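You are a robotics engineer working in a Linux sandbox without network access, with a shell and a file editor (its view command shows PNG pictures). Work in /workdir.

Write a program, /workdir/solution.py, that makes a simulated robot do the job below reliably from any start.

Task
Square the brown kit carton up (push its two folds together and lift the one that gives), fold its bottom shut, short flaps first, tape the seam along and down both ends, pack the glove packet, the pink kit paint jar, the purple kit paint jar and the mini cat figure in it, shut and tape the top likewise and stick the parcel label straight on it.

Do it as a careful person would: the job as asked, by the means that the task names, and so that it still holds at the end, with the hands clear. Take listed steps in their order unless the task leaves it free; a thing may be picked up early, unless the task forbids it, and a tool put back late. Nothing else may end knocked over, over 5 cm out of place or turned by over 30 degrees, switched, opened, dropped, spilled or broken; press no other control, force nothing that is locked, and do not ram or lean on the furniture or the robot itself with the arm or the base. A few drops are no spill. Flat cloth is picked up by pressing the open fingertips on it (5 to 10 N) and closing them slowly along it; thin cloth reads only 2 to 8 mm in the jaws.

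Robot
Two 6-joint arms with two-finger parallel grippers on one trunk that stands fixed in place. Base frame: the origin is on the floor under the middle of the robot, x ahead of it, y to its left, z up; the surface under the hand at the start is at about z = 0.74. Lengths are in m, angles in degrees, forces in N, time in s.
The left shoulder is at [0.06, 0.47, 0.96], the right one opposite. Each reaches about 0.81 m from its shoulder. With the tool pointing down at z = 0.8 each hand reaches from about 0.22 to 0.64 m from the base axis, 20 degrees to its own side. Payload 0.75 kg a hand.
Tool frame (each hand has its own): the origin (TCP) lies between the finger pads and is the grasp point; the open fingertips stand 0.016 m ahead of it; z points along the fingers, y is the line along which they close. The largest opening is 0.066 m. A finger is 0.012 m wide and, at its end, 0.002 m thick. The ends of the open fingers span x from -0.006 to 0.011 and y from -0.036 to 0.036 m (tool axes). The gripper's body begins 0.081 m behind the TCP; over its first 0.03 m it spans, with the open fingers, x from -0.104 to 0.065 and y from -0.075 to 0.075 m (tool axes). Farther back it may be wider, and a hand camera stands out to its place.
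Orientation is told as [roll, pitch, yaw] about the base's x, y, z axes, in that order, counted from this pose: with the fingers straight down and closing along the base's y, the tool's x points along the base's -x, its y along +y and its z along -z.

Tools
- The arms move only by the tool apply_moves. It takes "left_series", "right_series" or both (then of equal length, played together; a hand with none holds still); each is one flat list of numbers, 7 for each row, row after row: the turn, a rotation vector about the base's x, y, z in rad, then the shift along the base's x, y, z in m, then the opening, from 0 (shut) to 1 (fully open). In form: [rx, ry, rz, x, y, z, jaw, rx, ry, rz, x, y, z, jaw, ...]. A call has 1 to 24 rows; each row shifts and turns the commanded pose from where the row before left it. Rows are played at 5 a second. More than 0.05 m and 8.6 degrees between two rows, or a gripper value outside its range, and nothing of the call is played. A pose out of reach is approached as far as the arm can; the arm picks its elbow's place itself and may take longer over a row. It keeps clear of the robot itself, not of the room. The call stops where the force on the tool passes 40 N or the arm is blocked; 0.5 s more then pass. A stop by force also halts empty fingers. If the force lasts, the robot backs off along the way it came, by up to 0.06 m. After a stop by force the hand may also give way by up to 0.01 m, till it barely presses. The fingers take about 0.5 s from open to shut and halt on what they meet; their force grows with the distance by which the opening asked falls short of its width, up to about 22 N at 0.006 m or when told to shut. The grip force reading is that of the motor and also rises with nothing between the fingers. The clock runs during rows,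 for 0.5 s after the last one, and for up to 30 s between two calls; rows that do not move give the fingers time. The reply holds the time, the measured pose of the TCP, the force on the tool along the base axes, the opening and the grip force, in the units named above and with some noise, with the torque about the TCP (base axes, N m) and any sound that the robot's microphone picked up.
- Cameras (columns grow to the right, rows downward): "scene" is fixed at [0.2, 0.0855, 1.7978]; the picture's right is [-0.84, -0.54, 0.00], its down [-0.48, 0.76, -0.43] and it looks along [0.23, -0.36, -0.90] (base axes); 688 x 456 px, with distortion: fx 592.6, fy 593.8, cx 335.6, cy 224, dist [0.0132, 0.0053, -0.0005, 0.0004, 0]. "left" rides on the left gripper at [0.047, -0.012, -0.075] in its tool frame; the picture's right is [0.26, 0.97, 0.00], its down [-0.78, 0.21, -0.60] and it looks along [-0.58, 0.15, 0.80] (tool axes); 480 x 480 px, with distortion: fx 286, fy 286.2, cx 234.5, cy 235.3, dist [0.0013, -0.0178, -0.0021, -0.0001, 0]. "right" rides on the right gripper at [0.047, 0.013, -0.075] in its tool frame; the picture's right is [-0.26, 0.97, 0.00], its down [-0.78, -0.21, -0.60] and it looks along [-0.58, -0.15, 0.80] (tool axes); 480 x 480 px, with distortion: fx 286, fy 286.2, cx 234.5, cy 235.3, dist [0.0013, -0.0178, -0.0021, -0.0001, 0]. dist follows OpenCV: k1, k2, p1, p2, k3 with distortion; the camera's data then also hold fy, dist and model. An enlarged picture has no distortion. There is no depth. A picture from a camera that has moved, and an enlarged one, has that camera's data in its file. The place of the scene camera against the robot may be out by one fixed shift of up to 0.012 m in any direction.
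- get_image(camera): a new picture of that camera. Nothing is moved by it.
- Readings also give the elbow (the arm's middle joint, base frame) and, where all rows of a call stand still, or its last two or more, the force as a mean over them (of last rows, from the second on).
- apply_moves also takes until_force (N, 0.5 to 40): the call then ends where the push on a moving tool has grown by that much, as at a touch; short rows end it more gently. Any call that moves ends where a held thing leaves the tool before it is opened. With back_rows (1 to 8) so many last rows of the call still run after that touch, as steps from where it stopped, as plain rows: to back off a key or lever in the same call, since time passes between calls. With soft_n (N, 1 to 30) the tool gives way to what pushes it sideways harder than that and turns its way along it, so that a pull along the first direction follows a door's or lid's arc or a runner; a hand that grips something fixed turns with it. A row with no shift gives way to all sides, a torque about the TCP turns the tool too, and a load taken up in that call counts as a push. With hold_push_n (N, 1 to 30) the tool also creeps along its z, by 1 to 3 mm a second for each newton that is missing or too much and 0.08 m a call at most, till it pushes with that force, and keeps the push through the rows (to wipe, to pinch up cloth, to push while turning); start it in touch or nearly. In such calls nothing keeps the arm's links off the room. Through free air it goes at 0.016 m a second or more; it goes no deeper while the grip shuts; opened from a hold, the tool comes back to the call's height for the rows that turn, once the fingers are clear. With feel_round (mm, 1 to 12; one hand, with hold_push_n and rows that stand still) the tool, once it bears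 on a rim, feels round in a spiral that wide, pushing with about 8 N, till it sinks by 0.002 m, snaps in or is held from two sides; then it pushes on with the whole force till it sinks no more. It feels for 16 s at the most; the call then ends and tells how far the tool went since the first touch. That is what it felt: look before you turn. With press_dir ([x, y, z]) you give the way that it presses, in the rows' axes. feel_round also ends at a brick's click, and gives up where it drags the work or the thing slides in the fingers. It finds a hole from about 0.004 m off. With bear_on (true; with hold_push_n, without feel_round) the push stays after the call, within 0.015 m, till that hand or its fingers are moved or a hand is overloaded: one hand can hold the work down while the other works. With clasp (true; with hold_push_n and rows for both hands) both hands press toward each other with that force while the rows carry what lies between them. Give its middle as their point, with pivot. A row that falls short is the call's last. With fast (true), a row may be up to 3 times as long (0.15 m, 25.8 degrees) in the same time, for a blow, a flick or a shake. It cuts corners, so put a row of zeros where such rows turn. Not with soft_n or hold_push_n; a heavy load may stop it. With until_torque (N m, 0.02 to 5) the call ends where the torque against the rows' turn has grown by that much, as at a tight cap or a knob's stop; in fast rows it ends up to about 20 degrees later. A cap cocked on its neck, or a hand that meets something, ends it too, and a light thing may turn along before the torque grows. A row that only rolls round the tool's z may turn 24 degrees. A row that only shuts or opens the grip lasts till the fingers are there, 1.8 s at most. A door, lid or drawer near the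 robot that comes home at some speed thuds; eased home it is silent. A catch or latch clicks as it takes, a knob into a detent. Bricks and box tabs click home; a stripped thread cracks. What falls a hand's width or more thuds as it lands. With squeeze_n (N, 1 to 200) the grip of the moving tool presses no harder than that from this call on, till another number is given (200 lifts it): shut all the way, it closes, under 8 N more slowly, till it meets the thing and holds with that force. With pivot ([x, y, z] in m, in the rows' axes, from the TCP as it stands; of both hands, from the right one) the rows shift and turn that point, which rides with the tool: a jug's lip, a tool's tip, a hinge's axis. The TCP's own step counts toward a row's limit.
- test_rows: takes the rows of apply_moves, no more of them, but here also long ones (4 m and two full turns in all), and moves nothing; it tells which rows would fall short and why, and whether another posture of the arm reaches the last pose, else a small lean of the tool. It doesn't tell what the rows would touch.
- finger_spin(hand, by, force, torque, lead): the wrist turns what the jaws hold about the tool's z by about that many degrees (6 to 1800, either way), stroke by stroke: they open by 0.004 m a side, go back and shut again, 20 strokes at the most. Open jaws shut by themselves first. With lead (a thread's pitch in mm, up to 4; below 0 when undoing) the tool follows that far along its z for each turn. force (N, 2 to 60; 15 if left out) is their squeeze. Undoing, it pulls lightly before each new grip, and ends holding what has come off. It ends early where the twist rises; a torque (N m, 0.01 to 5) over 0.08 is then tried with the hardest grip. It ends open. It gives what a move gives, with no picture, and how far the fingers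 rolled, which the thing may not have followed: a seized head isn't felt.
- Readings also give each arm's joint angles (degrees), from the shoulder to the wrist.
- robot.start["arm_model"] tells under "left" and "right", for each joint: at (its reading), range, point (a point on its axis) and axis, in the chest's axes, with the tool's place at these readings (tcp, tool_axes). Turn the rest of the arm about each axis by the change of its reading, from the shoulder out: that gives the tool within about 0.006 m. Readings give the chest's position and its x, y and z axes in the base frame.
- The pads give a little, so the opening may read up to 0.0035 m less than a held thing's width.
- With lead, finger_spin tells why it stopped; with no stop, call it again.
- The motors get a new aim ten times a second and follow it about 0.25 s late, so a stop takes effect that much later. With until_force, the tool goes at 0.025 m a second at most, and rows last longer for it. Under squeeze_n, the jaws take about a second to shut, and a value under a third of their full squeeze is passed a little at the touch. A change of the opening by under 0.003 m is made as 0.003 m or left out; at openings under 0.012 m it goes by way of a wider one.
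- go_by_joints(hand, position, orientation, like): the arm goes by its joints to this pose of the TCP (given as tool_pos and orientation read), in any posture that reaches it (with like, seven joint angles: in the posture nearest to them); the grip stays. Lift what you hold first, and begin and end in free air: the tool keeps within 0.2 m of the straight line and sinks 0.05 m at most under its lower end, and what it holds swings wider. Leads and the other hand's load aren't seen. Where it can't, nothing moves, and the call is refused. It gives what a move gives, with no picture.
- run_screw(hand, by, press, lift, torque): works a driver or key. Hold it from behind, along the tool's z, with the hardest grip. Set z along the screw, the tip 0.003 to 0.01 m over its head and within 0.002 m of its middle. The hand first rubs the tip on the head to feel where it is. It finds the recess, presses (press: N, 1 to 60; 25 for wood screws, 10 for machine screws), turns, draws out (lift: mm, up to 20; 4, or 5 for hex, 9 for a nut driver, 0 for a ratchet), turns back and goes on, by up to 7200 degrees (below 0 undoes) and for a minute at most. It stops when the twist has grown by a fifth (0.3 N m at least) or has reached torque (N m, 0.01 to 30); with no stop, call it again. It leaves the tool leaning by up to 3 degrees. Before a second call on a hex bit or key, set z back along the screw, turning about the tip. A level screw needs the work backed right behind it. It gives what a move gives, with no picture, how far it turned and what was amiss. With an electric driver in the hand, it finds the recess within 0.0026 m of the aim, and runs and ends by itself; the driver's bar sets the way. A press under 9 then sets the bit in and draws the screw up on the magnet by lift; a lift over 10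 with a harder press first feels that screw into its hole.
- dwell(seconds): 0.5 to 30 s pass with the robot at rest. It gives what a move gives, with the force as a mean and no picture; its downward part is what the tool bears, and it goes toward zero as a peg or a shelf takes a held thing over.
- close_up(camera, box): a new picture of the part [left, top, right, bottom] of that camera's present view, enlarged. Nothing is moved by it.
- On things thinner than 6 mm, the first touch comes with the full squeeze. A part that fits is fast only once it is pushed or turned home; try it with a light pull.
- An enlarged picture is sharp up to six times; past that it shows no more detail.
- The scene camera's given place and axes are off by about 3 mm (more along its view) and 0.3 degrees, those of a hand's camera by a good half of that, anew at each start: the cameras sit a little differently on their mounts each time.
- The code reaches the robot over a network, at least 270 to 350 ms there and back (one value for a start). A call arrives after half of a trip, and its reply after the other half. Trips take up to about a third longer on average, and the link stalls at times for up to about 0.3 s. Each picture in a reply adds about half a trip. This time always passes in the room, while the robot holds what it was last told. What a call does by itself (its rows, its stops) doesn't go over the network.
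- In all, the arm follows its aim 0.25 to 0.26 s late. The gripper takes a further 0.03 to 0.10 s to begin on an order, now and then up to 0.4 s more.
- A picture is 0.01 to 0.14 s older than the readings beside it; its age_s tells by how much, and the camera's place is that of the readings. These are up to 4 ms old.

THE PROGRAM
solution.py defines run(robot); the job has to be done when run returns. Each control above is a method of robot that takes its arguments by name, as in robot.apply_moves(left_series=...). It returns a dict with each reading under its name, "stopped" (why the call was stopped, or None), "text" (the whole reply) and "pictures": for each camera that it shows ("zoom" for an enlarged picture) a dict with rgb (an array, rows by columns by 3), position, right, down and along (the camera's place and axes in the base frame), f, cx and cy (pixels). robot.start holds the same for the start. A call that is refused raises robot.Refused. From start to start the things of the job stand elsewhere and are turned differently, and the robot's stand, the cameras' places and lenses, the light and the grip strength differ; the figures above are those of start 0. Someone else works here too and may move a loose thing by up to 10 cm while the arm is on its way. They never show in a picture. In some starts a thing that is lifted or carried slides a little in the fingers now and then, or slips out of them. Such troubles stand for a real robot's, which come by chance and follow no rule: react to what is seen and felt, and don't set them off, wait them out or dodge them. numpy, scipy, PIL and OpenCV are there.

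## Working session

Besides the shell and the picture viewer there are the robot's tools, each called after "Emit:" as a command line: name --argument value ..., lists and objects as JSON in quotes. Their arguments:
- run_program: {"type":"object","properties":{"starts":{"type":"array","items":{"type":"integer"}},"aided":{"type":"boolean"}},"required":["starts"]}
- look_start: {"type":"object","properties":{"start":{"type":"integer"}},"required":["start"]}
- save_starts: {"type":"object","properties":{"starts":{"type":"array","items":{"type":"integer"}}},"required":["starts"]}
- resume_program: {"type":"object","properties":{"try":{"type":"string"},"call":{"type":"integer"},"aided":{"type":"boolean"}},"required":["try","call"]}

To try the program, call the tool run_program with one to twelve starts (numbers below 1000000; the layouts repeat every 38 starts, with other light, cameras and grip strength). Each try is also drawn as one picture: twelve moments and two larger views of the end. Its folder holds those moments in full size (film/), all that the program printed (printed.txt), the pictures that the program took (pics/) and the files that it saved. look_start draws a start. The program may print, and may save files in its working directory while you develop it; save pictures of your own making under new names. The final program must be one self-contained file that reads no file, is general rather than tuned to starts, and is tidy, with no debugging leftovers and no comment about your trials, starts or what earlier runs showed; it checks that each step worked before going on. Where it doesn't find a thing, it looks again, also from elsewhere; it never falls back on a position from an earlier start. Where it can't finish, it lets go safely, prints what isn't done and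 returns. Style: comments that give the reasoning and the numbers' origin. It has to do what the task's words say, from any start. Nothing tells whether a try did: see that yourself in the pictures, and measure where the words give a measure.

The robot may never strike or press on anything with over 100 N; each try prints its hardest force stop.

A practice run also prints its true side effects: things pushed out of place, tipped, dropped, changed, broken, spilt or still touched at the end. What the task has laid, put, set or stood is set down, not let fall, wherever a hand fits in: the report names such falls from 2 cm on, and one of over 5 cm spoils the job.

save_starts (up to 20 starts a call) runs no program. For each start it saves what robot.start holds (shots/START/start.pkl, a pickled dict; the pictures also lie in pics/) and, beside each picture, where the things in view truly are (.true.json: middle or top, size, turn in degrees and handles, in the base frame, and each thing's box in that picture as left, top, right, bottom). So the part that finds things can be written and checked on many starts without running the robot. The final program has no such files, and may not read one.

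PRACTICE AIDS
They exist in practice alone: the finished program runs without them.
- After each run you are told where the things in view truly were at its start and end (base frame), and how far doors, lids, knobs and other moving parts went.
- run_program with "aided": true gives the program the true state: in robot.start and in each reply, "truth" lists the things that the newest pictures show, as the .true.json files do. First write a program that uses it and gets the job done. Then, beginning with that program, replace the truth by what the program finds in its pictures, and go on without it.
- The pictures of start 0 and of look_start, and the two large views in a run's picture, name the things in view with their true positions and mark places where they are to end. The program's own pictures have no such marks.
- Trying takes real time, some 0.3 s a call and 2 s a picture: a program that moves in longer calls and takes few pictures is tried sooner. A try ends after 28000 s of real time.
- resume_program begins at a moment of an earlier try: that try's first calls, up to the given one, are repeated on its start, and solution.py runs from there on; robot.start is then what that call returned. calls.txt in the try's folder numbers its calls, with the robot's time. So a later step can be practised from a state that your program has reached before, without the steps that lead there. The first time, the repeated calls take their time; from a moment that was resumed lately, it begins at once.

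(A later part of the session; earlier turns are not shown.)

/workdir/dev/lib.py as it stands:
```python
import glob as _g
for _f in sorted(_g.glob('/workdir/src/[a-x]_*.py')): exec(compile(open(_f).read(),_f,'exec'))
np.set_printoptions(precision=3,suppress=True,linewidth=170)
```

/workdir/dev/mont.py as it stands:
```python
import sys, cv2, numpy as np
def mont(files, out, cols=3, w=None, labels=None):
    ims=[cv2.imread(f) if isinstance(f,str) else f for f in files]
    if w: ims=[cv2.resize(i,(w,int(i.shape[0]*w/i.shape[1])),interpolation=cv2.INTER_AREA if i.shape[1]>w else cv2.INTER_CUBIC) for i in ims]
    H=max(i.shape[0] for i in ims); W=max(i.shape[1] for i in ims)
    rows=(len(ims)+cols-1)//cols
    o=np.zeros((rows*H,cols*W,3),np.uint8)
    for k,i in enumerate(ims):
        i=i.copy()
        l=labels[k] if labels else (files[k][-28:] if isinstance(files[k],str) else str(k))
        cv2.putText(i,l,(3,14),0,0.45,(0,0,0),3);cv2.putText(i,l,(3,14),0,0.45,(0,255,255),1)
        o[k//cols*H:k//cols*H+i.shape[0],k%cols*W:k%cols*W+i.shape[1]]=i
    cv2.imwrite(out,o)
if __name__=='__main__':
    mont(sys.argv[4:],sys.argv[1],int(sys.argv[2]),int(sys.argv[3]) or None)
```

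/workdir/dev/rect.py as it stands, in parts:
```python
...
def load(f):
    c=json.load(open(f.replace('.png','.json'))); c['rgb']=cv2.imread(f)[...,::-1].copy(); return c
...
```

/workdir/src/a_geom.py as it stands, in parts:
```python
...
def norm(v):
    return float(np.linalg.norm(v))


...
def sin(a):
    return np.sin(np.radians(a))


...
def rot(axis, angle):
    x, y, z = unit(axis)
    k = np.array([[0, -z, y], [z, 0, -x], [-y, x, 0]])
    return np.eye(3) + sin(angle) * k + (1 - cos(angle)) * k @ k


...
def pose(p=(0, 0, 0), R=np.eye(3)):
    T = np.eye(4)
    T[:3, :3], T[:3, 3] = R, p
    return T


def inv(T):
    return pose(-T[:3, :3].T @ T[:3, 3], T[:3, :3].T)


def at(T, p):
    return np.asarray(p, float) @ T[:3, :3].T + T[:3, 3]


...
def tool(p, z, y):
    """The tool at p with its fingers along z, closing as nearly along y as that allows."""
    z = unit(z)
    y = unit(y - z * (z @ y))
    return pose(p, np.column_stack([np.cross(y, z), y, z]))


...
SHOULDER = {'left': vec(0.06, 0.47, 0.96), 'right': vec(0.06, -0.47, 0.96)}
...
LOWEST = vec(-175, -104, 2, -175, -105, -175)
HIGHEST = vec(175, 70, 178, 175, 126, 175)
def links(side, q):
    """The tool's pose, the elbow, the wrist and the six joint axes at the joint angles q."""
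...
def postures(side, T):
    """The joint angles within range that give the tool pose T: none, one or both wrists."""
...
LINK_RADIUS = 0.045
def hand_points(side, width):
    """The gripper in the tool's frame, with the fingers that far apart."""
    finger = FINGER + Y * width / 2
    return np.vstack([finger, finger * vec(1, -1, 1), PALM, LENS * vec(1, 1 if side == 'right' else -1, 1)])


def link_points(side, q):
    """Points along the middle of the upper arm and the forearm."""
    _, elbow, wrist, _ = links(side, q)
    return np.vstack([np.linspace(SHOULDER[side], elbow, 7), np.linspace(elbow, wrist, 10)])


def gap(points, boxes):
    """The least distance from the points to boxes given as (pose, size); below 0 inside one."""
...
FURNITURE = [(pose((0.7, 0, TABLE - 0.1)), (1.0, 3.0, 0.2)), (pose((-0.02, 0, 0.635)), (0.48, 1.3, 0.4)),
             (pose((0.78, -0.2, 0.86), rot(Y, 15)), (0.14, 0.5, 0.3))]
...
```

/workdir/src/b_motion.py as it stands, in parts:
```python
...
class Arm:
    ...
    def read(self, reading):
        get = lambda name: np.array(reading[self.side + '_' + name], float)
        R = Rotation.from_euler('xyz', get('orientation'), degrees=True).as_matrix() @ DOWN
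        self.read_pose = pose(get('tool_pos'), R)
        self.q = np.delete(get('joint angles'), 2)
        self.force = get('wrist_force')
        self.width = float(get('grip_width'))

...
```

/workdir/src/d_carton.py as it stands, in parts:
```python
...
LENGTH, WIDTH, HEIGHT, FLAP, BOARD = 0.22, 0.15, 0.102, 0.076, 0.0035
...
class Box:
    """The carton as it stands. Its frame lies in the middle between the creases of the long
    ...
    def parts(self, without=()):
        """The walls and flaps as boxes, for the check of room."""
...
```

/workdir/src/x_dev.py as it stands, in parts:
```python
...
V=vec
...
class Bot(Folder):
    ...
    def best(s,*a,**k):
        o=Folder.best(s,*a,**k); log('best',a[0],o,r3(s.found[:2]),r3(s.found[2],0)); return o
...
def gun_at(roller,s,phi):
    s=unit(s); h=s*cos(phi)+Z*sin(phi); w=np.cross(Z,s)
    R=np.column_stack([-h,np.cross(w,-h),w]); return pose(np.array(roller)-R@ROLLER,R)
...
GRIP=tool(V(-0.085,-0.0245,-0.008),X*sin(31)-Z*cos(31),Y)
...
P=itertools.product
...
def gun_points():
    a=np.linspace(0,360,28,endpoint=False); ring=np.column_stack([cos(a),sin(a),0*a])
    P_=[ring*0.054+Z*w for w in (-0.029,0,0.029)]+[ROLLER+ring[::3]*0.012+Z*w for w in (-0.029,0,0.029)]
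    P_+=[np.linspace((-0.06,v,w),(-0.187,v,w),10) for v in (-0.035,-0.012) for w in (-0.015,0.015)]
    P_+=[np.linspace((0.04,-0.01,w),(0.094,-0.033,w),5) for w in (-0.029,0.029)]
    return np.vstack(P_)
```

View /workdir/v/a.png

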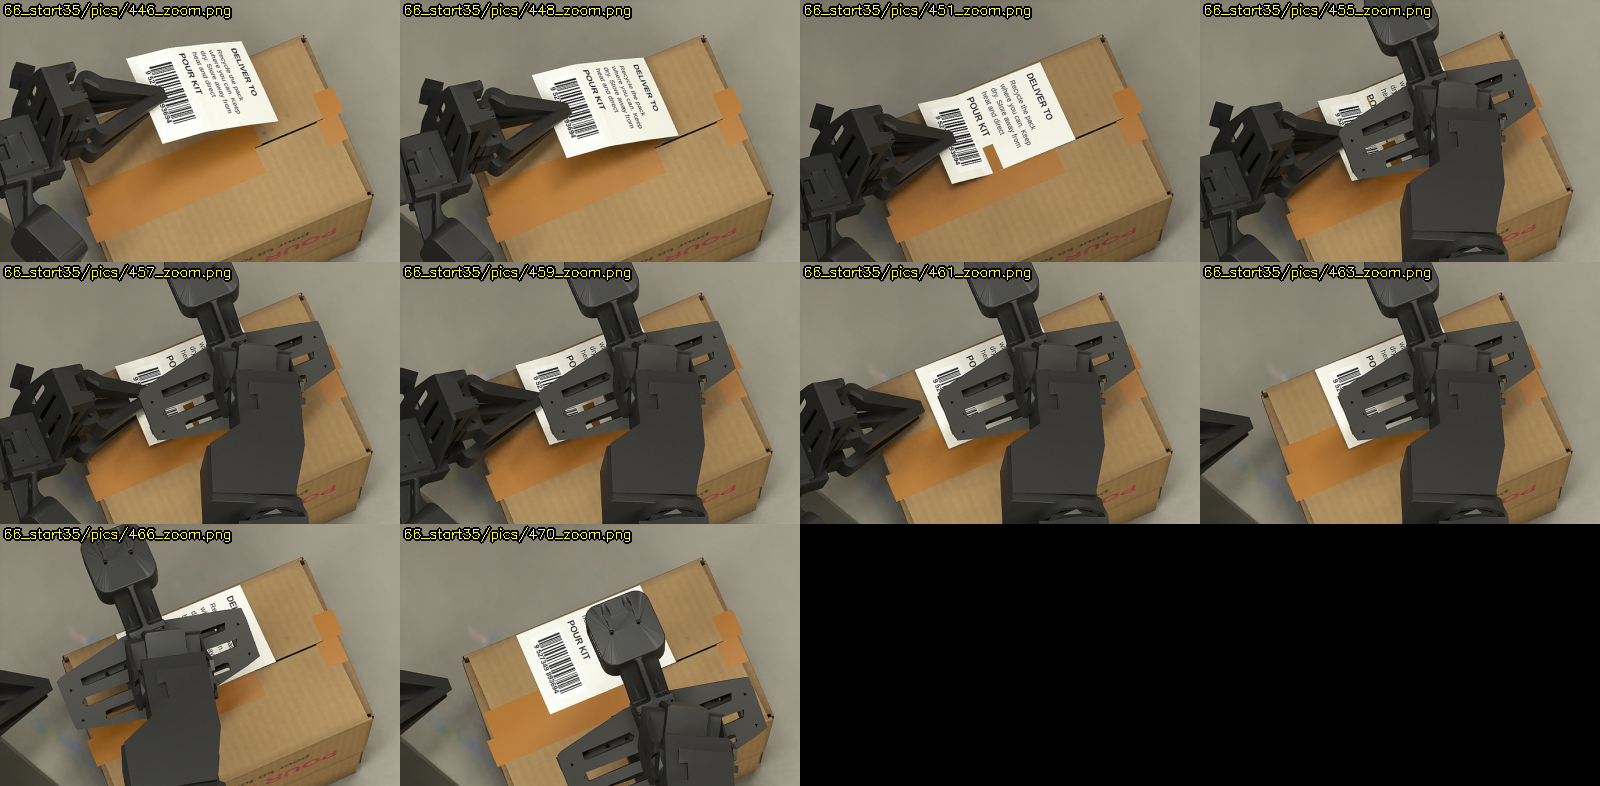

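```bash
cd /workdir
grep -h -E "rip|snap" runs/061_start35/log.txt | head -8 | cut -c1-200
cat > dev/s1.py <<'E'
exec(open('/workdir/dev/lib.py').read())
xw=0.11+BOARD+0.012; zt=BOARD+0.012
HP=hand_points('right',0.022); GPt=at(inv(GRIP),gun_points())
def sl(q):
    st=norm(links('right',q)[2]-SHOULDER['right']); return min(0.575-st,0.002*np.minimum(q-LOWEST,HIGHEST-q).min())
def test(K,W):
    R=K[:3,:3]; out=[]
    body=[(K@pose((0,0,-0.05)),(0.227,0.157,0.107))]
    for x,z,al,br in W:
        T=gun_at(at(K,(x,0,z)),R@X,al)@GRIP
        qs=[q for q in postures('right',T) if br==0 or q[4]*br>0]
        if not qs: out.append(-0.1); continue
        q=max(qs,key=sl)
        out.append(min(sl(q),gap(at(T,HP),FURNITURE+body),gap(at(T,GPt),FURNITURE),gap(link_points('right',q)[4:],FURNITURE+body)-LINK_RADIUS))
    return out
if __name__=='__main__':
  for top in (0.917,0.8455):
    W=[(-xw,-0.04,140,1),(-xw,0,130,1),(-0.02,zt,100,1),(-0.02,zt,45,-1),(0.1,zt,45,-1),(xw,0,25,-1),(xw,-0.04,22,-1)]
    for h in (110,120,130,140,150,160):
        print('top',top,'heading',h,'   y=',[-0.25,-0.2,-0.15,-0.1,-0.05,0])
        for x in (0.34,0.38,0.42,0.46):
            print('  x',x,' '.join('%4d(%d)'%(1e3*min(o),np.argmin(o)) for y in (-0.25,-0.2,-0.15,-0.1,-0.05,0) for o in [test(pose((x,y,top),rot(Z,h)),W)]))
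E
python3 dev/s1.py
```

```text
314 apply_moves !! None ['heard: rip']
316 apply_moves !! None ['heard: rip']
333 apply_moves !! None ['heard: snap']
top 0.917 heading 110    y= [-0.25, -0.2, -0.15, -0.1, -0.05, 0]
  x 0.34 -100(2)   -3(5) -100(5) -100(4) -100(4) -100(3)
  x 0.38    7(2)   -4(5) -100(5) -100(4) -100(4) -100(3)
  x 0.42   22(2)   -8(5) -100(5) -100(4) -100(4) -100(3)
  x 0.46   32(5) -100(2) -100(5) -100(4) -100(4) -100(3)
top 0.917 heading 120    y= [-0.25, -0.2, -0.15, -0.1, -0.05, 0]
  x 0.34   32(5)   11(2)   -2(5) -100(5) -100(4) -100(4)
  x 0.38   40(6)   32(2) -100(2) -100(5) -100(4) -100(4)
  x 0.42   48(6)   45(6)    0(5) -100(5) -100(4) -100(4)
  x 0.46   55(0)   44(5)   -4(5) -100(2) -100(4) -100(4)
top 0.917 heading 130    y= [-0.25, -0.2, -0.15, -0.1, -0.05, 0]
  x 0.34   33(6)   33(6)   33(6)    1(2) -100(5) -100(4)
  x 0.38   49(6)   49(6)   48(6)    8(5) -100(2) -100(4)
  x 0.42   55(0)   55(0)   55(0)   10(5) -100(5) -100(4)
  x 0.46   27(0)   39(0)   35(0)    9(5) -100(5) -100(2)
top 0.917 heading 140    y= [-0.25, -0.2, -0.15, -0.1, -0.05, 0]
  x 0.34   30(6)   30(6)   30(6)   30(6)   15(5) -100(5)
  x 0.38   48(0)   51(6)   51(6)   51(6)   21(5)  -26(5)
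  x 0.42    9(0)   20(0)   27(0)   28(0)   25(5)  -23(5)
  x 0.46  -28(0)  -18(0)  -12(0)  -10(0)  -13(0)  -22(5)
top 0.917 heading 150    y= [-0.25, -0.2, -0.15, -0.1, -0.05, 0]
  x 0.34   30(6)   30(6)   30(6)   30(6)   30(6)   29(0)
  x 0.38   -1(0)    5(0)    8(0)    6(0)    1(0)   -9(0)
  x 0.42 -100(0) -100(0) -100(0) -100(0) -100(0) -100(0)
  x 0.46 -100(0) -100(0) -100(0) -100(0) -100(0) -100(0)
top 0.917 heading 160    y= [-0.25, -0.2, -0.15, -0.1, -0.05, 0]
  x 0.34   -7(0)   -4(0)   -5(0)  -11(0)  -21(0) -100(0)
  x 0.38 -100(0) -100(0) -100(0) -100(0) -100(0) -100(0)
  x 0.42 -100(0) -100(0) -100(0) -100(0) -100(0) -100(0)
  x 0.46 -100(0) -100(0) -100(0) -100(0) -100(0) -100(0)
top 0.8455 heading 110    y= [-0.25, -0.2, -0.15, -0.1, -0.05, 0]
  x 0.34    9(2)    0(6) -100(5) -100(5) -100(4) -100(4)
  x 0.38   11(6)   -1(6) -100(5) -100(5) -100(4) -100(4)
  x 0.42   14(6)   -4(6) -100(5) -100(5) -100(4) -100(4)
  x 0.46   33(0)  -11(6) -100(5) -100(4) -100(4) -100(3)
top 0.8455 heading 120    y= [-0.25, -0.2, -0.15, -0.1, -0.05, 0]
  x 0.34   11(6)   11(6)    1(6) -100(5) -100(5) -100(4)
  x 0.38   11(6)   11(6)    3(6) -100(5) -100(5) -100(4)
  x 0.42   11(6)   11(6)    3(6) -100(5) -100(5) -100(4)
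  x 0.46   13(6)   13(6)    0(6) -100(5) -100(4) -100(4)
top 0.8455 heading 130    y= [-0.25, -0.2, -0.15, -0.1, -0.05, 0]
  x 0.34    9(6)    9(6)    9(6)    8(6) -100(5) -100(5)
  x 0.38   11(6)   11(6)   11(6)   11(6) -100(5) -100(5)
  x 0.42   11(6)   11(6)   11(6)   11(6) -100(5) -100(2)
  x 0.46   11(6)   11(6)   11(6)   11(6) -100(5) -100(5)
top 0.8455 heading 140    y= [-0.25, -0.2, -0.15, -0.1, -0.05, 0]
  x 0.34   -3(6)   -3(6)   -3(6)   -3(6)   -3(6) -100(6)
  x 0.38   11(6)   11(6)   11(6)   11(6)   11(6) -100(6)
  x 0.42   11(6)   11(6)   11(6)   11(6)   11(6)  -17(6)
  x 0.46  -23(0)  -20(0)  -26(0)  -26(0)  -26(0)  -26(0)
top 0.8455 heading 150    y= [-0.25, -0.2, -0.15, -0.1, -0.05, 0]
  x 0.34  -13(6)  -13(6)  -13(6)  -13(6)  -13(6)  -13(6)
  x 0.38    3(0)   10(0)   11(6)   11(6)    6(0)   -3(0)
  x 0.42 -100(0) -100(0) -100(0) -100(0) -100(0) -100(0)
  x 0.46 -100(0) -100(0) -100(0) -100(0) -100(0) -100(0)
top 0.8455 heading 160    y= [-0.25, -0.2, -0.15, -0.1, -0.05, 0]
  x 0.34  -18(6)  -18(6)  -18(6)  -18(6)  -18(6) -100(0)
  x 0.38 -100(0) -100(0) -100(0) -100(0) -100(0) -100(0)
  x 0.42 -100(0) -100(0) -100(0) -100(0) -100(0) -100(0)
  x 0.46 -100(0) -100(0) -100(0) -100(0) -100(0) -100(0)
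```

```bash
cd /workdir; cat > dev/s2.py <<'E'
exec(open('/workdir/dev/lib.py').read())
def sl(q):
    st=norm(links('left',q)[2]-SHOULDER['left']); return min(0.585-st,0.002*np.minimum(q-LOWEST,HIGHEST-q).min())
FL=-0.0975
IT=dict(packet=((0.09,0.048,0.026),0.000),jar=((0.048,0.048,0.05),0.006),cat=((0.048,0.031,0.077),0.018))
LAY=dict(sym=[('packet',(0.06,0)),('jar',(-0.016,0.046)),('jar',(-0.016,-0.046)),('cat',(-0.011,0))],
  stag=[('packet',(0.061,0)),('jar',(-0.005,0.047)),('jar',(-0.022,-0.006)),('cat',(-0.005,-0.054))],
  symf=[('packet',(-0.06,0)),('jar',(0.016,0.046)),('jar',(0.016,-0.046)),('cat',(0.011,0))],
  stagf=[('packet',(-0.061,0)),('jar',(0.005,0.047)),('jar',(0.022,-0.006)),('cat',(0.005,-0.054))])
def test(K,lay,splay):
    b=Box(K); b.flaps.update(left=splay,right=splay); parts=b.parts(); out=[]
    for n,p in lay:
        size,depth=IT[n]; c=V(*p,FL+size[2]-depth); best=(-0.1,None)
        for turn in ((90,270) if n=='packet' else (0,90,180,270) if n=='cat' else (0,180,20,-20,160,200)):
            y=rot(Z,turn)@X; w=size[1] if turn%180==90 else size[0]; HP=hand_points('left',w+0.012)
            for lean in (-24,-16,-8,0,8,16,24):
                T=K@tool(c,rot(y,lean)@-Z,y); qs=[q for q in postures('left',T) if q[4]>8]
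                if not qs: continue
                s=sl(qs[0])
                if s>best[0]: best=max(best,(min(s,gap(at(T,HP),parts)),(turn,lean)),key=lambda a:a[0])
        out.append(best)
    return out
if __name__=='__main__':
  for P_ in ((0.37,-0.03,180),(0.37,0.02,180),(0.36,-0.02,150),(0.34,0.0,135)):
    for l in LAY:
        for sp in (-35,-55):
            print(P_,l,sp,' '.join('%4d%-11s'%(1e3*s,str(o).replace(' ','')) for s,o in test(pose((P_[0],P_[1],0.8455),rot(Z,P_[2])),LAY[l],sp)))
E
python3 dev/s2.py
```

```text
(0.37, -0.03, 180) sym -35    2(90,0)        17(180,-24)      0(0,0)         18(270,-24)  
(0.37, -0.03, 180) sym -55    2(90,0)        17(180,-24)      2(0,0)         24(270,-24)  
(0.37, -0.03, 180) stag -35    3(90,0)        20(180,-24)      9(200,-8)       5(0,-8)     
(0.37, -0.03, 180) stag -55    3(90,0)        20(180,-24)     10(200,-8)       5(0,-8)     
(0.37, -0.03, 180) symf -35    0(270,-24)     18(180,-24)      1(160,16)      18(180,-8)   
(0.37, -0.03, 180) symf -55    0(270,-24)     18(180,-24)     11(0,-8)        23(180,-8)   
(0.37, -0.03, 180) stagf -35    0(90,24)       20(180,-24)      9(200,-8)       5(0,-8)     
(0.37, -0.03, 180) stagf -55    0(90,24)       20(180,-24)     12(0,0)          5(0,-8)     
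(0.37, 0.02, 180) sym -35    2(90,0)        18(180,-24)      6(-20,-24)     20(270,-16)  
(0.37, 0.02, 180) sym -55    2(90,0)        18(180,-24)     17(0,-16)       27(270,-16)  
(0.37, 0.02, 180) stag -35    3(90,0)        20(180,-24)     11(-20,-8)      12(0,-24)    
(0.37, 0.02, 180) stag -55    3(90,0)        20(180,-24)     14(20,0)        12(0,-24)    
(0.37, 0.02, 180) symf -35    2(270,0)       18(180,-24)     17(0,-24)       21(270,-8)   
(0.37, 0.02, 180) symf -55    2(270,0)       18(180,-24)     17(0,-16)       23(180,0)    
(0.37, 0.02, 180) stagf -35    1(270,0)       20(180,-24)     12(0,-8)        13(0,-24)    
(0.37, 0.02, 180) stagf -55    1(270,0)       20(180,-24)     14(200,0)       13(0,-24)    
(0.36, -0.02, 150) sym -35    2(90,0)        11(180,-24)      5(-20,-24)     20(270,-16)  
(0.36, -0.02, 150) sym -55    2(90,0)        11(180,-24)      5(-20,-24)     27(270,-16)  
(0.36, -0.02, 150) stag -35    3(90,0)        20(180,-24)      9(200,-8)       5(0,-8)     
(0.36, -0.02, 150) stag -55    3(90,0)        20(180,-24)     10(200,-8)       5(0,-8)     
(0.36, -0.02, 150) symf -35    0(270,-16)     19(180,-24)      6(0,-16)       21(270,-8)   
(0.36, -0.02, 150) symf -55    0(270,-16)     19(180,-24)     17(0,-16)       23(180,-8)   
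(0.36, -0.02, 150) stagf -35    1(270,-16)     20(180,-24)     13(0,-8)        10(0,-16)    
(0.36, -0.02, 150) stagf -55    1(270,-16)     20(180,-24)     14(-20,0)       10(0,-16)    
(0.34, 0.0, 135) sym -35    2(90,0)        18(180,-24)     12(0,-24)       20(270,-16)  
(0.34, 0.0, 135) sym -55    2(90,0)        18(180,-24)     17(0,-16)       27(270,-16)  
(0.34, 0.0, 135) stag -35    3(90,0)        20(180,-24)     11(-20,-8)      13(0,-24)    
(0.34, 0.0, 135) stag -55    3(90,0)        20(180,-24)     14(20,0)        13(0,-24)    
(0.34, 0.0, 135) symf -35    0(270,-8)      18(180,-24)     18(0,-24)       21(270,-8)   
(0.34, 0.0, 135) symf -55    0(270,-8)      18(180,-24)     18(0,-24)       23(180,0)    
(0.34, 0.0, 135) stagf -35    1(270,-16)     20(180,-24)     12(0,-8)        13(0,-24)    
(0.34, 0.0, 135) stagf -55    1(270,-16)     20(180,-24)     14(200,0)       13(0,-24)    
```

```bash
cd /workdir; cat exp/e32.py | cut -c1-330; cut -c1-170 runs/061_start35/log.txt | head -40; f=$(ls runs/058*/pics/*right.png runs/061*/pics/*right.png | grep -v /000_ | tail -8); echo $f; python3 dev/mont.py v/a.png 4 400 $f
```

```text
def run(robot):
    b=Bot(robot,STATE); C=V(0.39,-0.1,0.9); W=Wf(b); a=b.right
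    K=pose(V(0.4,-0.098,0.917),rot(Z,153)); R=K[:3,:3]
    b.box=Box(K); b.box.flaps.update(near=90,far=95,left=90,right=90)
    def GP(x,z,al): return gun_at(at(K,(x,0,z)),R@X,al)@GRIP
    xw=0.11+BOARD+0.012; zt=BOARD+0.012
    def roller(): return at(b.right.tcp@inv(GRIP),ROLLER)
    ex=[np.zeros(3)]
    def roll(steps,speed=0.05):
        for x,z,al,n,press in steps:
            n=R@V(cos(n),0,sin(n)); want=at(K,(x,0,z))
            ok=b.go('right',shifted(GP(x,z,al),ex[0]-press*n),speed=speed)
            s=want-roller()
            if press>0: s=s-n*(n@s)
            ex[0]=ex[0]+0.8*s; ex[0]*=min(1,0.02/max(norm(ex[0]),1e-9))
            t=b.truth['red tape gun']; Pg=b.right.tcp@inv(GRIP)
            log(b.n,r3([x*1e3,z*1e3,al,press*1e3],0),'rol',r3(1e3*at(inv(K),roller()),0),'ex',r3(R.T@ex[0]*1e3,0),'F',r3(R.T@a.force,0),'dq',r3(a.q-a.aim,1),'g',r3(1e3*(at(inv(Pg),V(*t['centre']))+V(0.0365,0.009,0)),0),'L',r3(R.T@b.left.lag*1e3,0))
    E=at(K,(0.11,0,0)); ex[0]=R@V(-0.003,0.003,0.007)
    roll([(xw+0.008,-0.03,25,0,0),(xw+0.006,-0.006,18,0,0)]+[(xw,-0.006,18,0,p) for p in (0.006,0.012,0.018,0.024)]+[(xw,z,18,0,0.024) for z in (-0.016,-0.026,-0.036,-0.046,-0.056,-0.066)])
    b.look(E,0.12); b.ck('down')
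    roll([(xw,-0.066,al,0,0.016) for al in (26,34,42,50,58,66)])
    b.look(E,0.12)
    roll([(xw+d,-0.05,55,0,0) for d in (0.02,0.05)]); b.look(E,0.12)
    roll([(xw+0.05,z,55,0,0) for z in (0,0.05,0.1)]); b.look(E,0.12); b.watch()
309 [134, -30, 25, 0] rol [138, 0, -31] ex [-6, 3, 8] F [-5, 6, -2] dq [-0.1, 0.2, -0.5, 0.4, 0.6, 2.3] g [3, 1, -1] L [-3, 4, 16]
310 [132, -6, 18, 0] rol [132, 0, -7] ex [-7, 3, 9] F [-5, 6, -3] dq [-0.1, 0.1, -0.5, 0.4, 0.6, 2.5] g [3, 0, -1] L [-3, 4, 16]
311 [126, -6, 18, 6] rol [122, 0, -10] ex [-7, 3, 12] F [10, -7, -8] dq [0.2, 0.6, -0.4, 0.2, 0.7, 2.7] g [2, -1, 1] L [-4, 3, 16]
312 [126, -6, 18, 12] rol [118, -1, -8] ex [-7, 4, 13] F [10, -7, -8] dq [0.3, 0.6, -0.4, 0.2, 0.7, 3.0] g [1, -2, 3] L [-4, 3, 16]
313 [126, -6, 18, 18] rol [115, -1, -8] ex [-7, 5, 14] F [12, -7, -8] dq [0.6, 0.7, -0.5, 0.1, 0.8, 3.5] g [3, -3, 4] L [-4, 3, 16]
314 apply_moves !! None ['heard: rip']
314 [126, -6, 18, 24] rol [111, -2, -6] ex [-7, 6, 15] F [12, -7, -8] dq [0.7, 0.6, -0.6, -0.1, 1.0, 4.0] g [2, -6, 5] L [-4, 3, 16]
315 [126, -16, 18, 24] rol [111, 1, -14] ex [-7, 6, 13] F [5, -2, 0] dq [0.7, -0.1, -0.3, 0.0, 0.9, 4.3] g [2, -6, 5] L [-4, 3, 16]
316 apply_moves !! None ['heard: rip']
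316 [126, -26, 18, 24] rol [111, 0, -25] ex [-7, 6, 12] F [5, -1, 1] dq [0.7, 0.3, -0.4, -0.3, 0.7, 4.2] g [2, -6, 5] L [-4, 3, 16]
317 [126, -36, 18, 24] rol [110, 1, -36] ex [-7, 5, 12] F [5, -1, 0] dq [0.7, 0.3, -0.7, 0.3, 0.6, 3.9] g [2, -6, 6] L [-4, 3, 16]
318 [126, -46, 18, 24] rol [110, 1, -46] ex [-7, 4, 12] F [4, 0, 0] dq [0.8, 0.3, -0.7, 0.3, 0.5, 3.6] g [2, -7, 5] L [-4, 3, 16]
319 [126, -56, 18, 24] rol [110, 0, -56] ex [-7, 5, 12] F [5, -1, -1] dq [0.7, 0.4, -0.6, 0.1, 0.4, 3.8] g [1, -6, 5] L [-4, 3, 16]
320 [126, -66, 18, 24] rol [110, 0, -65] ex [-7, 5, 11] F [6, -2, 0] dq [0.7, 0.2, -0.5, -0.1, 0.7, 3.6] g [1, -6, 5] L [-4, 3, 16]
CK down 321
322 [126, -66, 26, 16] rol [109, 6, -70] ex [-7, 0, 14] F [4, -7, -9] dq [-0.0, 1.0, -0.4, 0.7, 0.3, 2.7] g [2, -5, 5] L [-4, 3, 16]
323 [126, -66, 34, 16] rol [108, -1, -64] ex [-7, 1, 13] F [6, -8, -9] dq [-0.2, 1.0, -0.3, 0.0, 0.2, 2.6] g [2, -6, 6] L [-4, 3, 16]
324 [126, -66, 42, 16] rol [113, 0, -63] ex [-7, 1, 10] F [6, -8, -7] dq [0.4, 0.8, -0.2, -0.1, -0.0, 3.0] g [1, -6, 6] L [-4, 3, 16]
325 [126, -66, 50, 16] rol [122, -3, -62] ex [-7, 4, 7] F [9, -7, -5] dq [0.9, 0.5, -0.4, -0.2, 0.5, 3.4] g [1, -5, 5] L [-4, 3, 16]
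326 [126, -66, 58, 16] rol [128, -4, -56] ex [-7, 7, 0] F [11, -8, 0] dq [1.5, -0.2, -0.4, -1.1, 0.6, 4.1] g [2, -6, 6] L [-4, 3, 16]
327 [126, -66, 66, 16] rol [137, -5, -53] ex [-7, 12, -11] F [12, -7, 4] dq [1.7, -1.2, -0.8, -0.6, 1.0, 5.0] g [1, -7, 6] L [-4, 3, 16]
329 [146, -50, 55, 0] rol [147, 8, -66] ex [-7, 5, 1] F [-4, 6, -5] dq [-0.1, 0.6, -0.5, -0.1, 0.3, 2.2] g [2, -6, 6] L [-4, 3, 16]
330 [176, -50, 55, 0] rol [176, 3, -52] ex [-8, 3, 3] F [-6, 6, -5] dq [-0.1, 0.2, -0.2, 0.2, 0.6, 1.9] g [2, -6, 6] L [-4, 3, 16]
332 [176, 0, 55, 0] rol [177, 1, -2] ex [-9, 2, 5] F [1, -1, -10] dq [-0.1, 0.4, -0.4, 0.9, 0.6, 1.4] g [2, -5, 5] L [-4, 3, 16]
333 apply_moves !! None ['heard: snap']
333 [176, 50, 55, 0] rol [173, 0, 50] ex [-7, 2, 5] F [2, -5, -6] dq [-0.3, 0.6, -0.6, 0.9, 0.2, 1.4] g [2, -6, 6] L [-4, 3, 16]
334 [176, 100, 55, 0] rol [177, 0, 99] ex [-8, 2, 6] F [-4, 5, -9] dq [0.0, 0.4, 0.1, 0.2, 0.4, 2.2] g [2, -4, 7] L [-4, 3, 16]
335 L [2, -5, 16] R [-1, 3, -4] bb=90 fb=90 lb=90 lw=88 rb=97
runs/058_start35/pics/344_right.png runs/058_start35/pics/377_right.png runs/058_start35/pics/384_right.png runs/058_start35/pics/387_right.pngls: cannot access 'runs/061*/pics/*right.png': No such file or directory
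```

View /workdir/v/a.png

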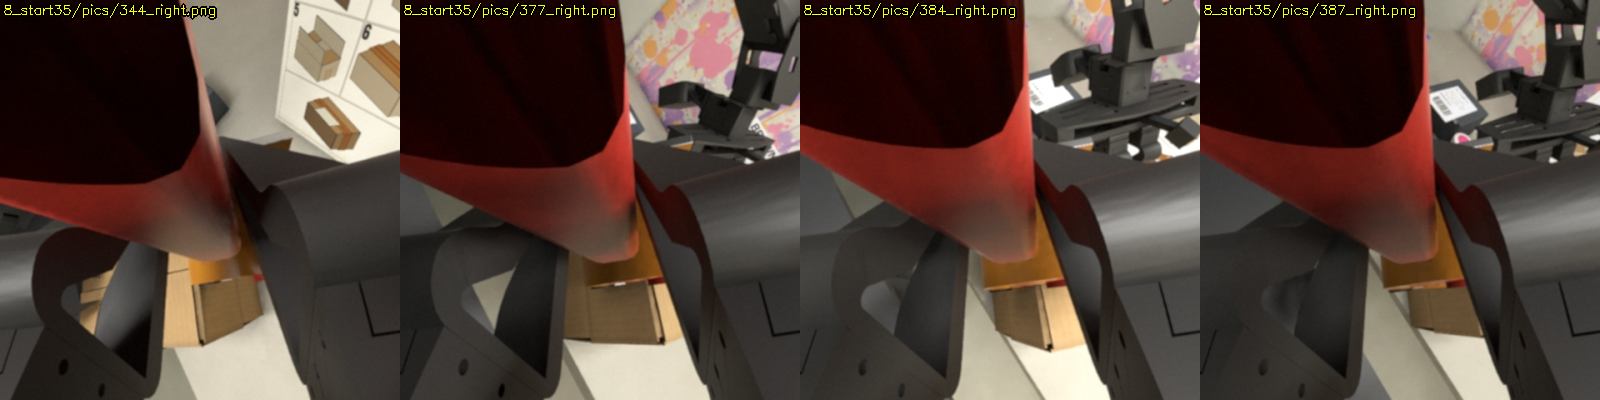

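```bash
cd /workdir; cat > dev/s3.py <<'E'
exec(open('/workdir/dev/s2.py').read().split("if __name__")[0])
def pk(K,splay):
    b=Box(K); b.flaps.update(left=splay,right=splay); parts=b.parts(); res=[]
    HP=hand_points('left',0.06)
    for sx,x,y,tilt,lean,sg in P((1,-1),(0.045,0.05),(-0.015,0,0.015),(10,15,20),(-16,-8,0,8,16),(1,-1)):
        I=pose((sx*x,y,FL+0.013+0.024*sin(tilt)+0.003),rot(Y,-sx*tilt))
        T=K@I@tool((0,0,0.015),rot(X,lean)@-Z,sg*X); qs=[q for q in postures('left',T) if q[4]>8]
        if qs: res.append((round(1e3*min(sl(qs[0]),gap(at(T,HP),parts))),sx*x,y,tilt,lean,sg))
    return sorted(res)[::-1]
for P_ in ((0.37,-0.03,180),(0.37,0.02,180),(0.36,-0.02,150),(0.34,0.0,135),(0.33,0.0,115)):
    r=pk(pose((P_[0],P_[1],0.8455),rot(Z,P_[2])),-55); print(P_,r[:3],[a for a in r if a[1]<0][:2])
E
python3 dev/s3.py; f=$(ls runs/*/pics/*left.png | head -0); python3 - <<'E'
import cv2,json,numpy as np,glob
tiles=[]
for s in range(38):
    for c in ('left','right'):
        T=json.load(open(f'/workdir/shots/{s}/pics/000_{c}.true.json'))['things']
        for t in T:
            if 'cat' in t['name'] and 'box' in t:
                l,tp,r,b=t['box']
                if r-l>45 and l>5 and tp>5 and r<475:
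                    im=cv2.imread(f'/workdir/shots/{s}/pics/000_{c}.png'); cx,cy=(l+r)//2,(tp+b)//2; h=max(r-l,b-tp)//2+12
                    p=cv2.getRectSubPix(im,(2*h,2*h),(cx,cy)); p=cv2.resize(p,(200,200),interpolation=cv2.INTER_CUBIC); cv2.putText(p,f"{s} {t['yaw']}",(2,14),0,0.5,(0,0,255)); tiles.append(p)
print(len(tiles)); tiles=(tiles+[tiles[0]*0]*16)[:16]
cv2.imwrite('/workdir/v/a.png',np.vstack([np.hstack(tiles[i:i+8]) for i in (0,8)]))
E
```

```text
(0.37, -0.03, 180) [(14, -0.045, 0.015, 20, 8, -1), (14, -0.05, 0.015, 20, 8, -1), (13, -0.045, 0.015, 15, 8, -1)] [(14, -0.045, 0.015, 20, 8, -1), (14, -0.05, 0.015, 20, 8, -1)]
(0.37, 0.02, 180) [(16, 0.045, 0.015, 15, 8, -1), (16, 0.045, -0.015, 15, -8, 1), (16, -0.045, 0.015, 15, 8, -1)] [(16, -0.045, 0.015, 15, 8, -1), (16, -0.045, -0.015, 15, -8, 1)]
(0.36, -0.02, 150) [(16, -0.045, 0.015, 15, 8, -1), (14, -0.045, 0.015, 20, 8, -1), (14, -0.045, -0.015, 20, -8, 1)] [(16, -0.045, 0.015, 15, 8, -1), (14, -0.045, 0.015, 20, 8, -1)]
(0.34, 0.0, 135) [(16, 0.045, 0.015, 15, 8, -1), (16, 0.045, -0.015, 15, -8, 1), (16, -0.045, 0.015, 15, 8, -1)] [(16, -0.045, 0.015, 15, 8, -1), (16, -0.045, -0.015, 15, -8, 1)]
(0.33, 0.0, 115) [(16, 0.045, 0.015, 15, 8, -1), (16, 0.045, -0.015, 15, -8, 1), (16, -0.045, 0.015, 15, 8, -1)] [(16, -0.045, 0.015, 15, 8, -1), (16, -0.045, -0.015, 15, -8, 1)]
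10
```

View /workdir/v/a.png

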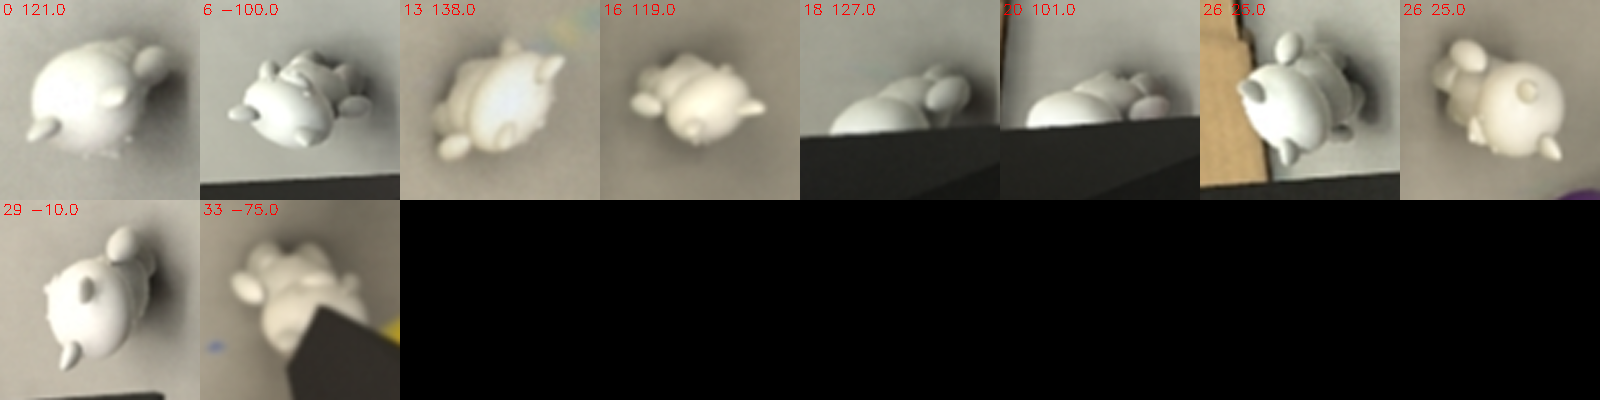

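```bash
cd /workdir; cat exp/e28.py | cut -c1-300; echo ----; cat exp/e33.py | cut -c1-300; echo ----; cat exp/e14.py | cut -c1-300; echo ----; cat exp/e15.py | cut -c1-300
```

```text
def run(robot):
    b=Bot(robot,STATE); C=V(0.39,-0.1,0.9); W=Wf(b)
    K=pose(V(0.4,-0.096,0.917),rot(Z,153)); R=K[:3,:3]
    b.box=Box(K); b.box.flaps.update(near=90,far=95,left=53,right=53)
    t=b.truth['red tape gun']; G=gun_frame(t['centre'],t['yaw'])@GRIP
    b.travel('right',shifted(G,0.07*Z),b.around(),0.05); b.settle('right'); b.go('right',G,speed=0.06); b.grip('right',0,rest=3,squeeze_n=200); b.by('right',0.15*Z); gun_err(b,'lifted')
    b.right.load=at(inv(GRIP),gun_points())
    def L(th,lean,sg,dz=0):
        p=(b.box.on_flap('left',th,0.058,-0.06)+b.box.on_flap('right',th,0.058,0.06))/2
        return fingers(p+dz*Z,-R@(Z+X*tan(lean)),sg*R@Y)
    gapw=lambda th: norm(b.box.on_flap('left',th,0.058)-b.box.on_flap('right',th,0.058))-0.002
    o=b.best('left',lambda *o:[L(53,*o,0.03),L(90,*o)],P((20,30,40),(1,-1)),b.around(HANDS),0.05)
    b.travel('left',L(53,*o,0.03),b.around(),0.064); b.settle('left')
    for th in (53,65,78,90):
        b.go('left',L(th,*o),jaw=gapw(th),speed=0.05); b.watch()
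    b.go('left',L(90,*o,-0.015),speed=0.05); b.watch(); b.box.flaps.update(left=90,right=90); b.look(C,0.25); b.ck('held')
    def GP(x,z,al): return gun_at(at(K,(x,0,z)),R@X,al)@GRIP
    xw=0.11+BOARD+0.012; zt=BOARD+0.012
    b.travel('right',GP(-xw-0.03,-0.055,112),b.around()); b.settle('right'); gun_err(b,'start'); b.ck('start')
    E=at(K,(-0.11,0,0))
    b.go('right',GP(-xw+0.008,-0.055,112),speed=0.03); gun_err(b,'wall'); b.watch(); b.look(E,0.12)
    b.go('right',GP(-xw+0.008,-0.005,112),speed=0.04); gun_err(b,'up'); b.watch(); b.look(E,0.12)
    b.go('right',[GP(-xw+0.010,0.003,110),GP(-xw+0.016,zt-0.008,105),GP(-0.06,zt-0.008,95)],speed=0.04); gun_err(b,'top'); b.watch(); b.look(E,0.12); b.ck('top')
----
def run(robot):
    b=Bot(robot,STATE); C=V(0.39,-0.1,0.9); W=Wf(b); a=b.right
    K=pose(V(0.4,-0.098,0.917),rot(Z,153)); R=K[:3,:3]
    b.box=Box(K); b.box.flaps.update(near=90,far=95,left=90,right=90)
    b.by('right',0.04*R@X); b.by('right',0.12*Z); b.by('left',0.06*Z)
    G=gun_frame((0.488,-0.526),10)@GRIP
    b.travel('right',shifted(G,0.07*Z),b.around()); b.settle('right'); gun_err(b,'over'); b.go('right',shifted(G,0.02*Z),speed=0.06); b.touch('right'); b.grip('right',0.05,rest=2); b.right.load=np.zeros((0,3)); b.by('right',0.1*Z); b.look(G[:3,3],0.2)
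    log(b.truth['red tape gun']); b.ck('free')
    D=0.078
    def hold(B,side,p,sg,off=0):
        out=SIDES[side][0]
        return B@fingers(out*(WIDTH/2+BOARD+off),-out*cos(p)-Z*sin(p),sg*X)
    B0=K@pose(-D*Z); mid=pose((0.41,-0.05,0.915),rot(Z,172)); B1=pose((0.385,0.0,0.8455-0.102+D),rot(Z,165)@rot(Y,180))
    def stations(d):
        S=[(B0,30),(shifted(B0,0.02*Z),30)]+[(mid@pose(R=rot(Y,d*f)),30*cos(f)) for f in range(0,181,15)]+[(shifted(B1,0.02*Z),-30),(B1,-30)]
        return S
    d=1; sg={}
    for side in HANDS:
        sg[side],=b.best(side,lambda s:[hold(B,side,p,s) for B,p in stations(d)],[(1,),(-1,)],[],0.066)
    for side in HANDS:
        b.travel(side,hold(B0,side,30,sg[side],0.025),b.around(),0.066)
    b.settle(*HANDS); b.move({s:hold(B0,s,30,sg[s],0.0) for s in HANDS},speed=0.04); b.watch()
    SQ=-0.018
    b.move({s:hold(B0,s,30,sg[s],SQ) for s in HANDS},speed=0.04); b.watch(); b.look(C,0.25); b.ck('clasp')
    S=stations(d)
    for i,j in ((1,3),(3,6),(6,9),(9,12),(12,15),(15,16)):
        b.move({s:[hold(B,s,p,sg[s],SQ) for B,p in S[i:j]] for s in HANDS},speed=0.08,turn=25); b.watch()
        if not DRY:
            T=true_box(b); e=inv(S[j-1][0])@T; log('   box in plan',r3(e[:3,3]*1e3,0),r3(e[:3,0],2),r3(e[:3,2],2))
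        if i in (3,6,12): b.look(C,0.25)
    b.move({s:hold(shifted(B1,-0.003*Z),s,-30,sg[s],SQ) for s in HANDS},speed=0.03); b.watch()
    b.move({s:hold(B1,s,-30,sg[s],0.03) for s in HANDS},speed=0.04); b.look(C,0.25); b.angles(); b.ck('upright')
----
def run(robot):
    b=Bot(robot,STATE)
    yaw=-88; e=rot(Z,yaw)@X; t=np.cross(Z,e); O=V(0.487,-0.108,TABLE)-0.11*e; C=O+0.185*e
    def W(tag): b.angles(tag+str(r3(b.right.lag*1e3,0))+str(r3(b.right.force,0)))
    def hand(tip,z,y,c):
        T=tool(tip,z,y); return shifted(T,-T[:3,:3]@V(*c))
    def R(th,out=0): 
        n=e*sin(th)-Z*cos(th)
        return hand(O+0.22*e+0.0035*Z+0.13*(e*cos(th)+Z*sin(th))+(0.0035+out)*n+0.01*t,-Z-0.3*e,-e,(0.003,0,0.016))
    b.go('right',shifted(R(60,0.02),0.05*Z+0.02*e),jaw=0); b.go('right',R(60,0.015))
    def to(*ths):
        b.go('right',[R(th) for th in ths],speed=0.07); W(f'th{ths[-1]}')
    to(70,80,90); to(100,110,120); to(130); to(110,100,90,80,70); b.look(C); to(80,90,100,110,120,130,140); to(120,100,90,80,70); to(80,90,100,110,120,130,140,150); b.look(C); to(130,110,100,90,80,70)
    b.ck('sq'); b.look(C); b.pic('scene')
----
def run(robot):
    b=Bot(robot,STATE)
    def W(tag): b.say(tag,['right']); b.angles(); return sbox(b)
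    b.look((0.45,-0.05,0.8),0.3); B=sbox(b)
    if B[2,3]<0.8: B=pose(V(0.503,-0.049,0.823),np.column_stack([rot(Z,-96)@X,-Z,rot(Z,-6)@X]))
    e,f,t=B[:3,:3].T
    b.by('left',V(-0.03,0,0.05)); b.by('left',V(0,0.1,0.15)); b.jgo(left=tool((0.3,0.3,1.0),-Z,Y))
    b.by('right',V(-0.02,-0.08,0.12))
    tip=V(0.435,-0.052,0.905)
    G=hand(tip,t-0.5*e,-Z); log([r3(q,0) for q in postures('right',G)])
    b.right.aim=V(63,36,113,-133,66,68); b.jump('right',shifted(G,-0.07*t+0.12*Z)); b.grip('right',0.045); b.go('right',shifted(G,-0.07*t)); b.settle('right'); b.go('right',G); b.settle('right'); b.grip('right',0,rest=3); W('pinch'); b.ck('pinch')
    H=inv(B)@G
    B1=shifted(B,V(-0.08,-0.15,0.12))
    B2=pose(V(0.40,-0.2,0.93),np.column_stack([-Y,-X,-Z]))
    b.go('right',B1@H); W('up'); b.look(B1[:3,3],0.3); b.go('right',B2@H); W('vertical'); b.look(B2[:3,3],0.3); b.ck('air')
    b.by('right',-Z*0.064,speed=0.04); W('down'); b.grip('right',0.04,rest=3); W('open'); b.by('right',Z*0.07+V(0,-0.03,0)); W('away'); b.look(B2[:3,3],0.3); b.ck('stand')
```

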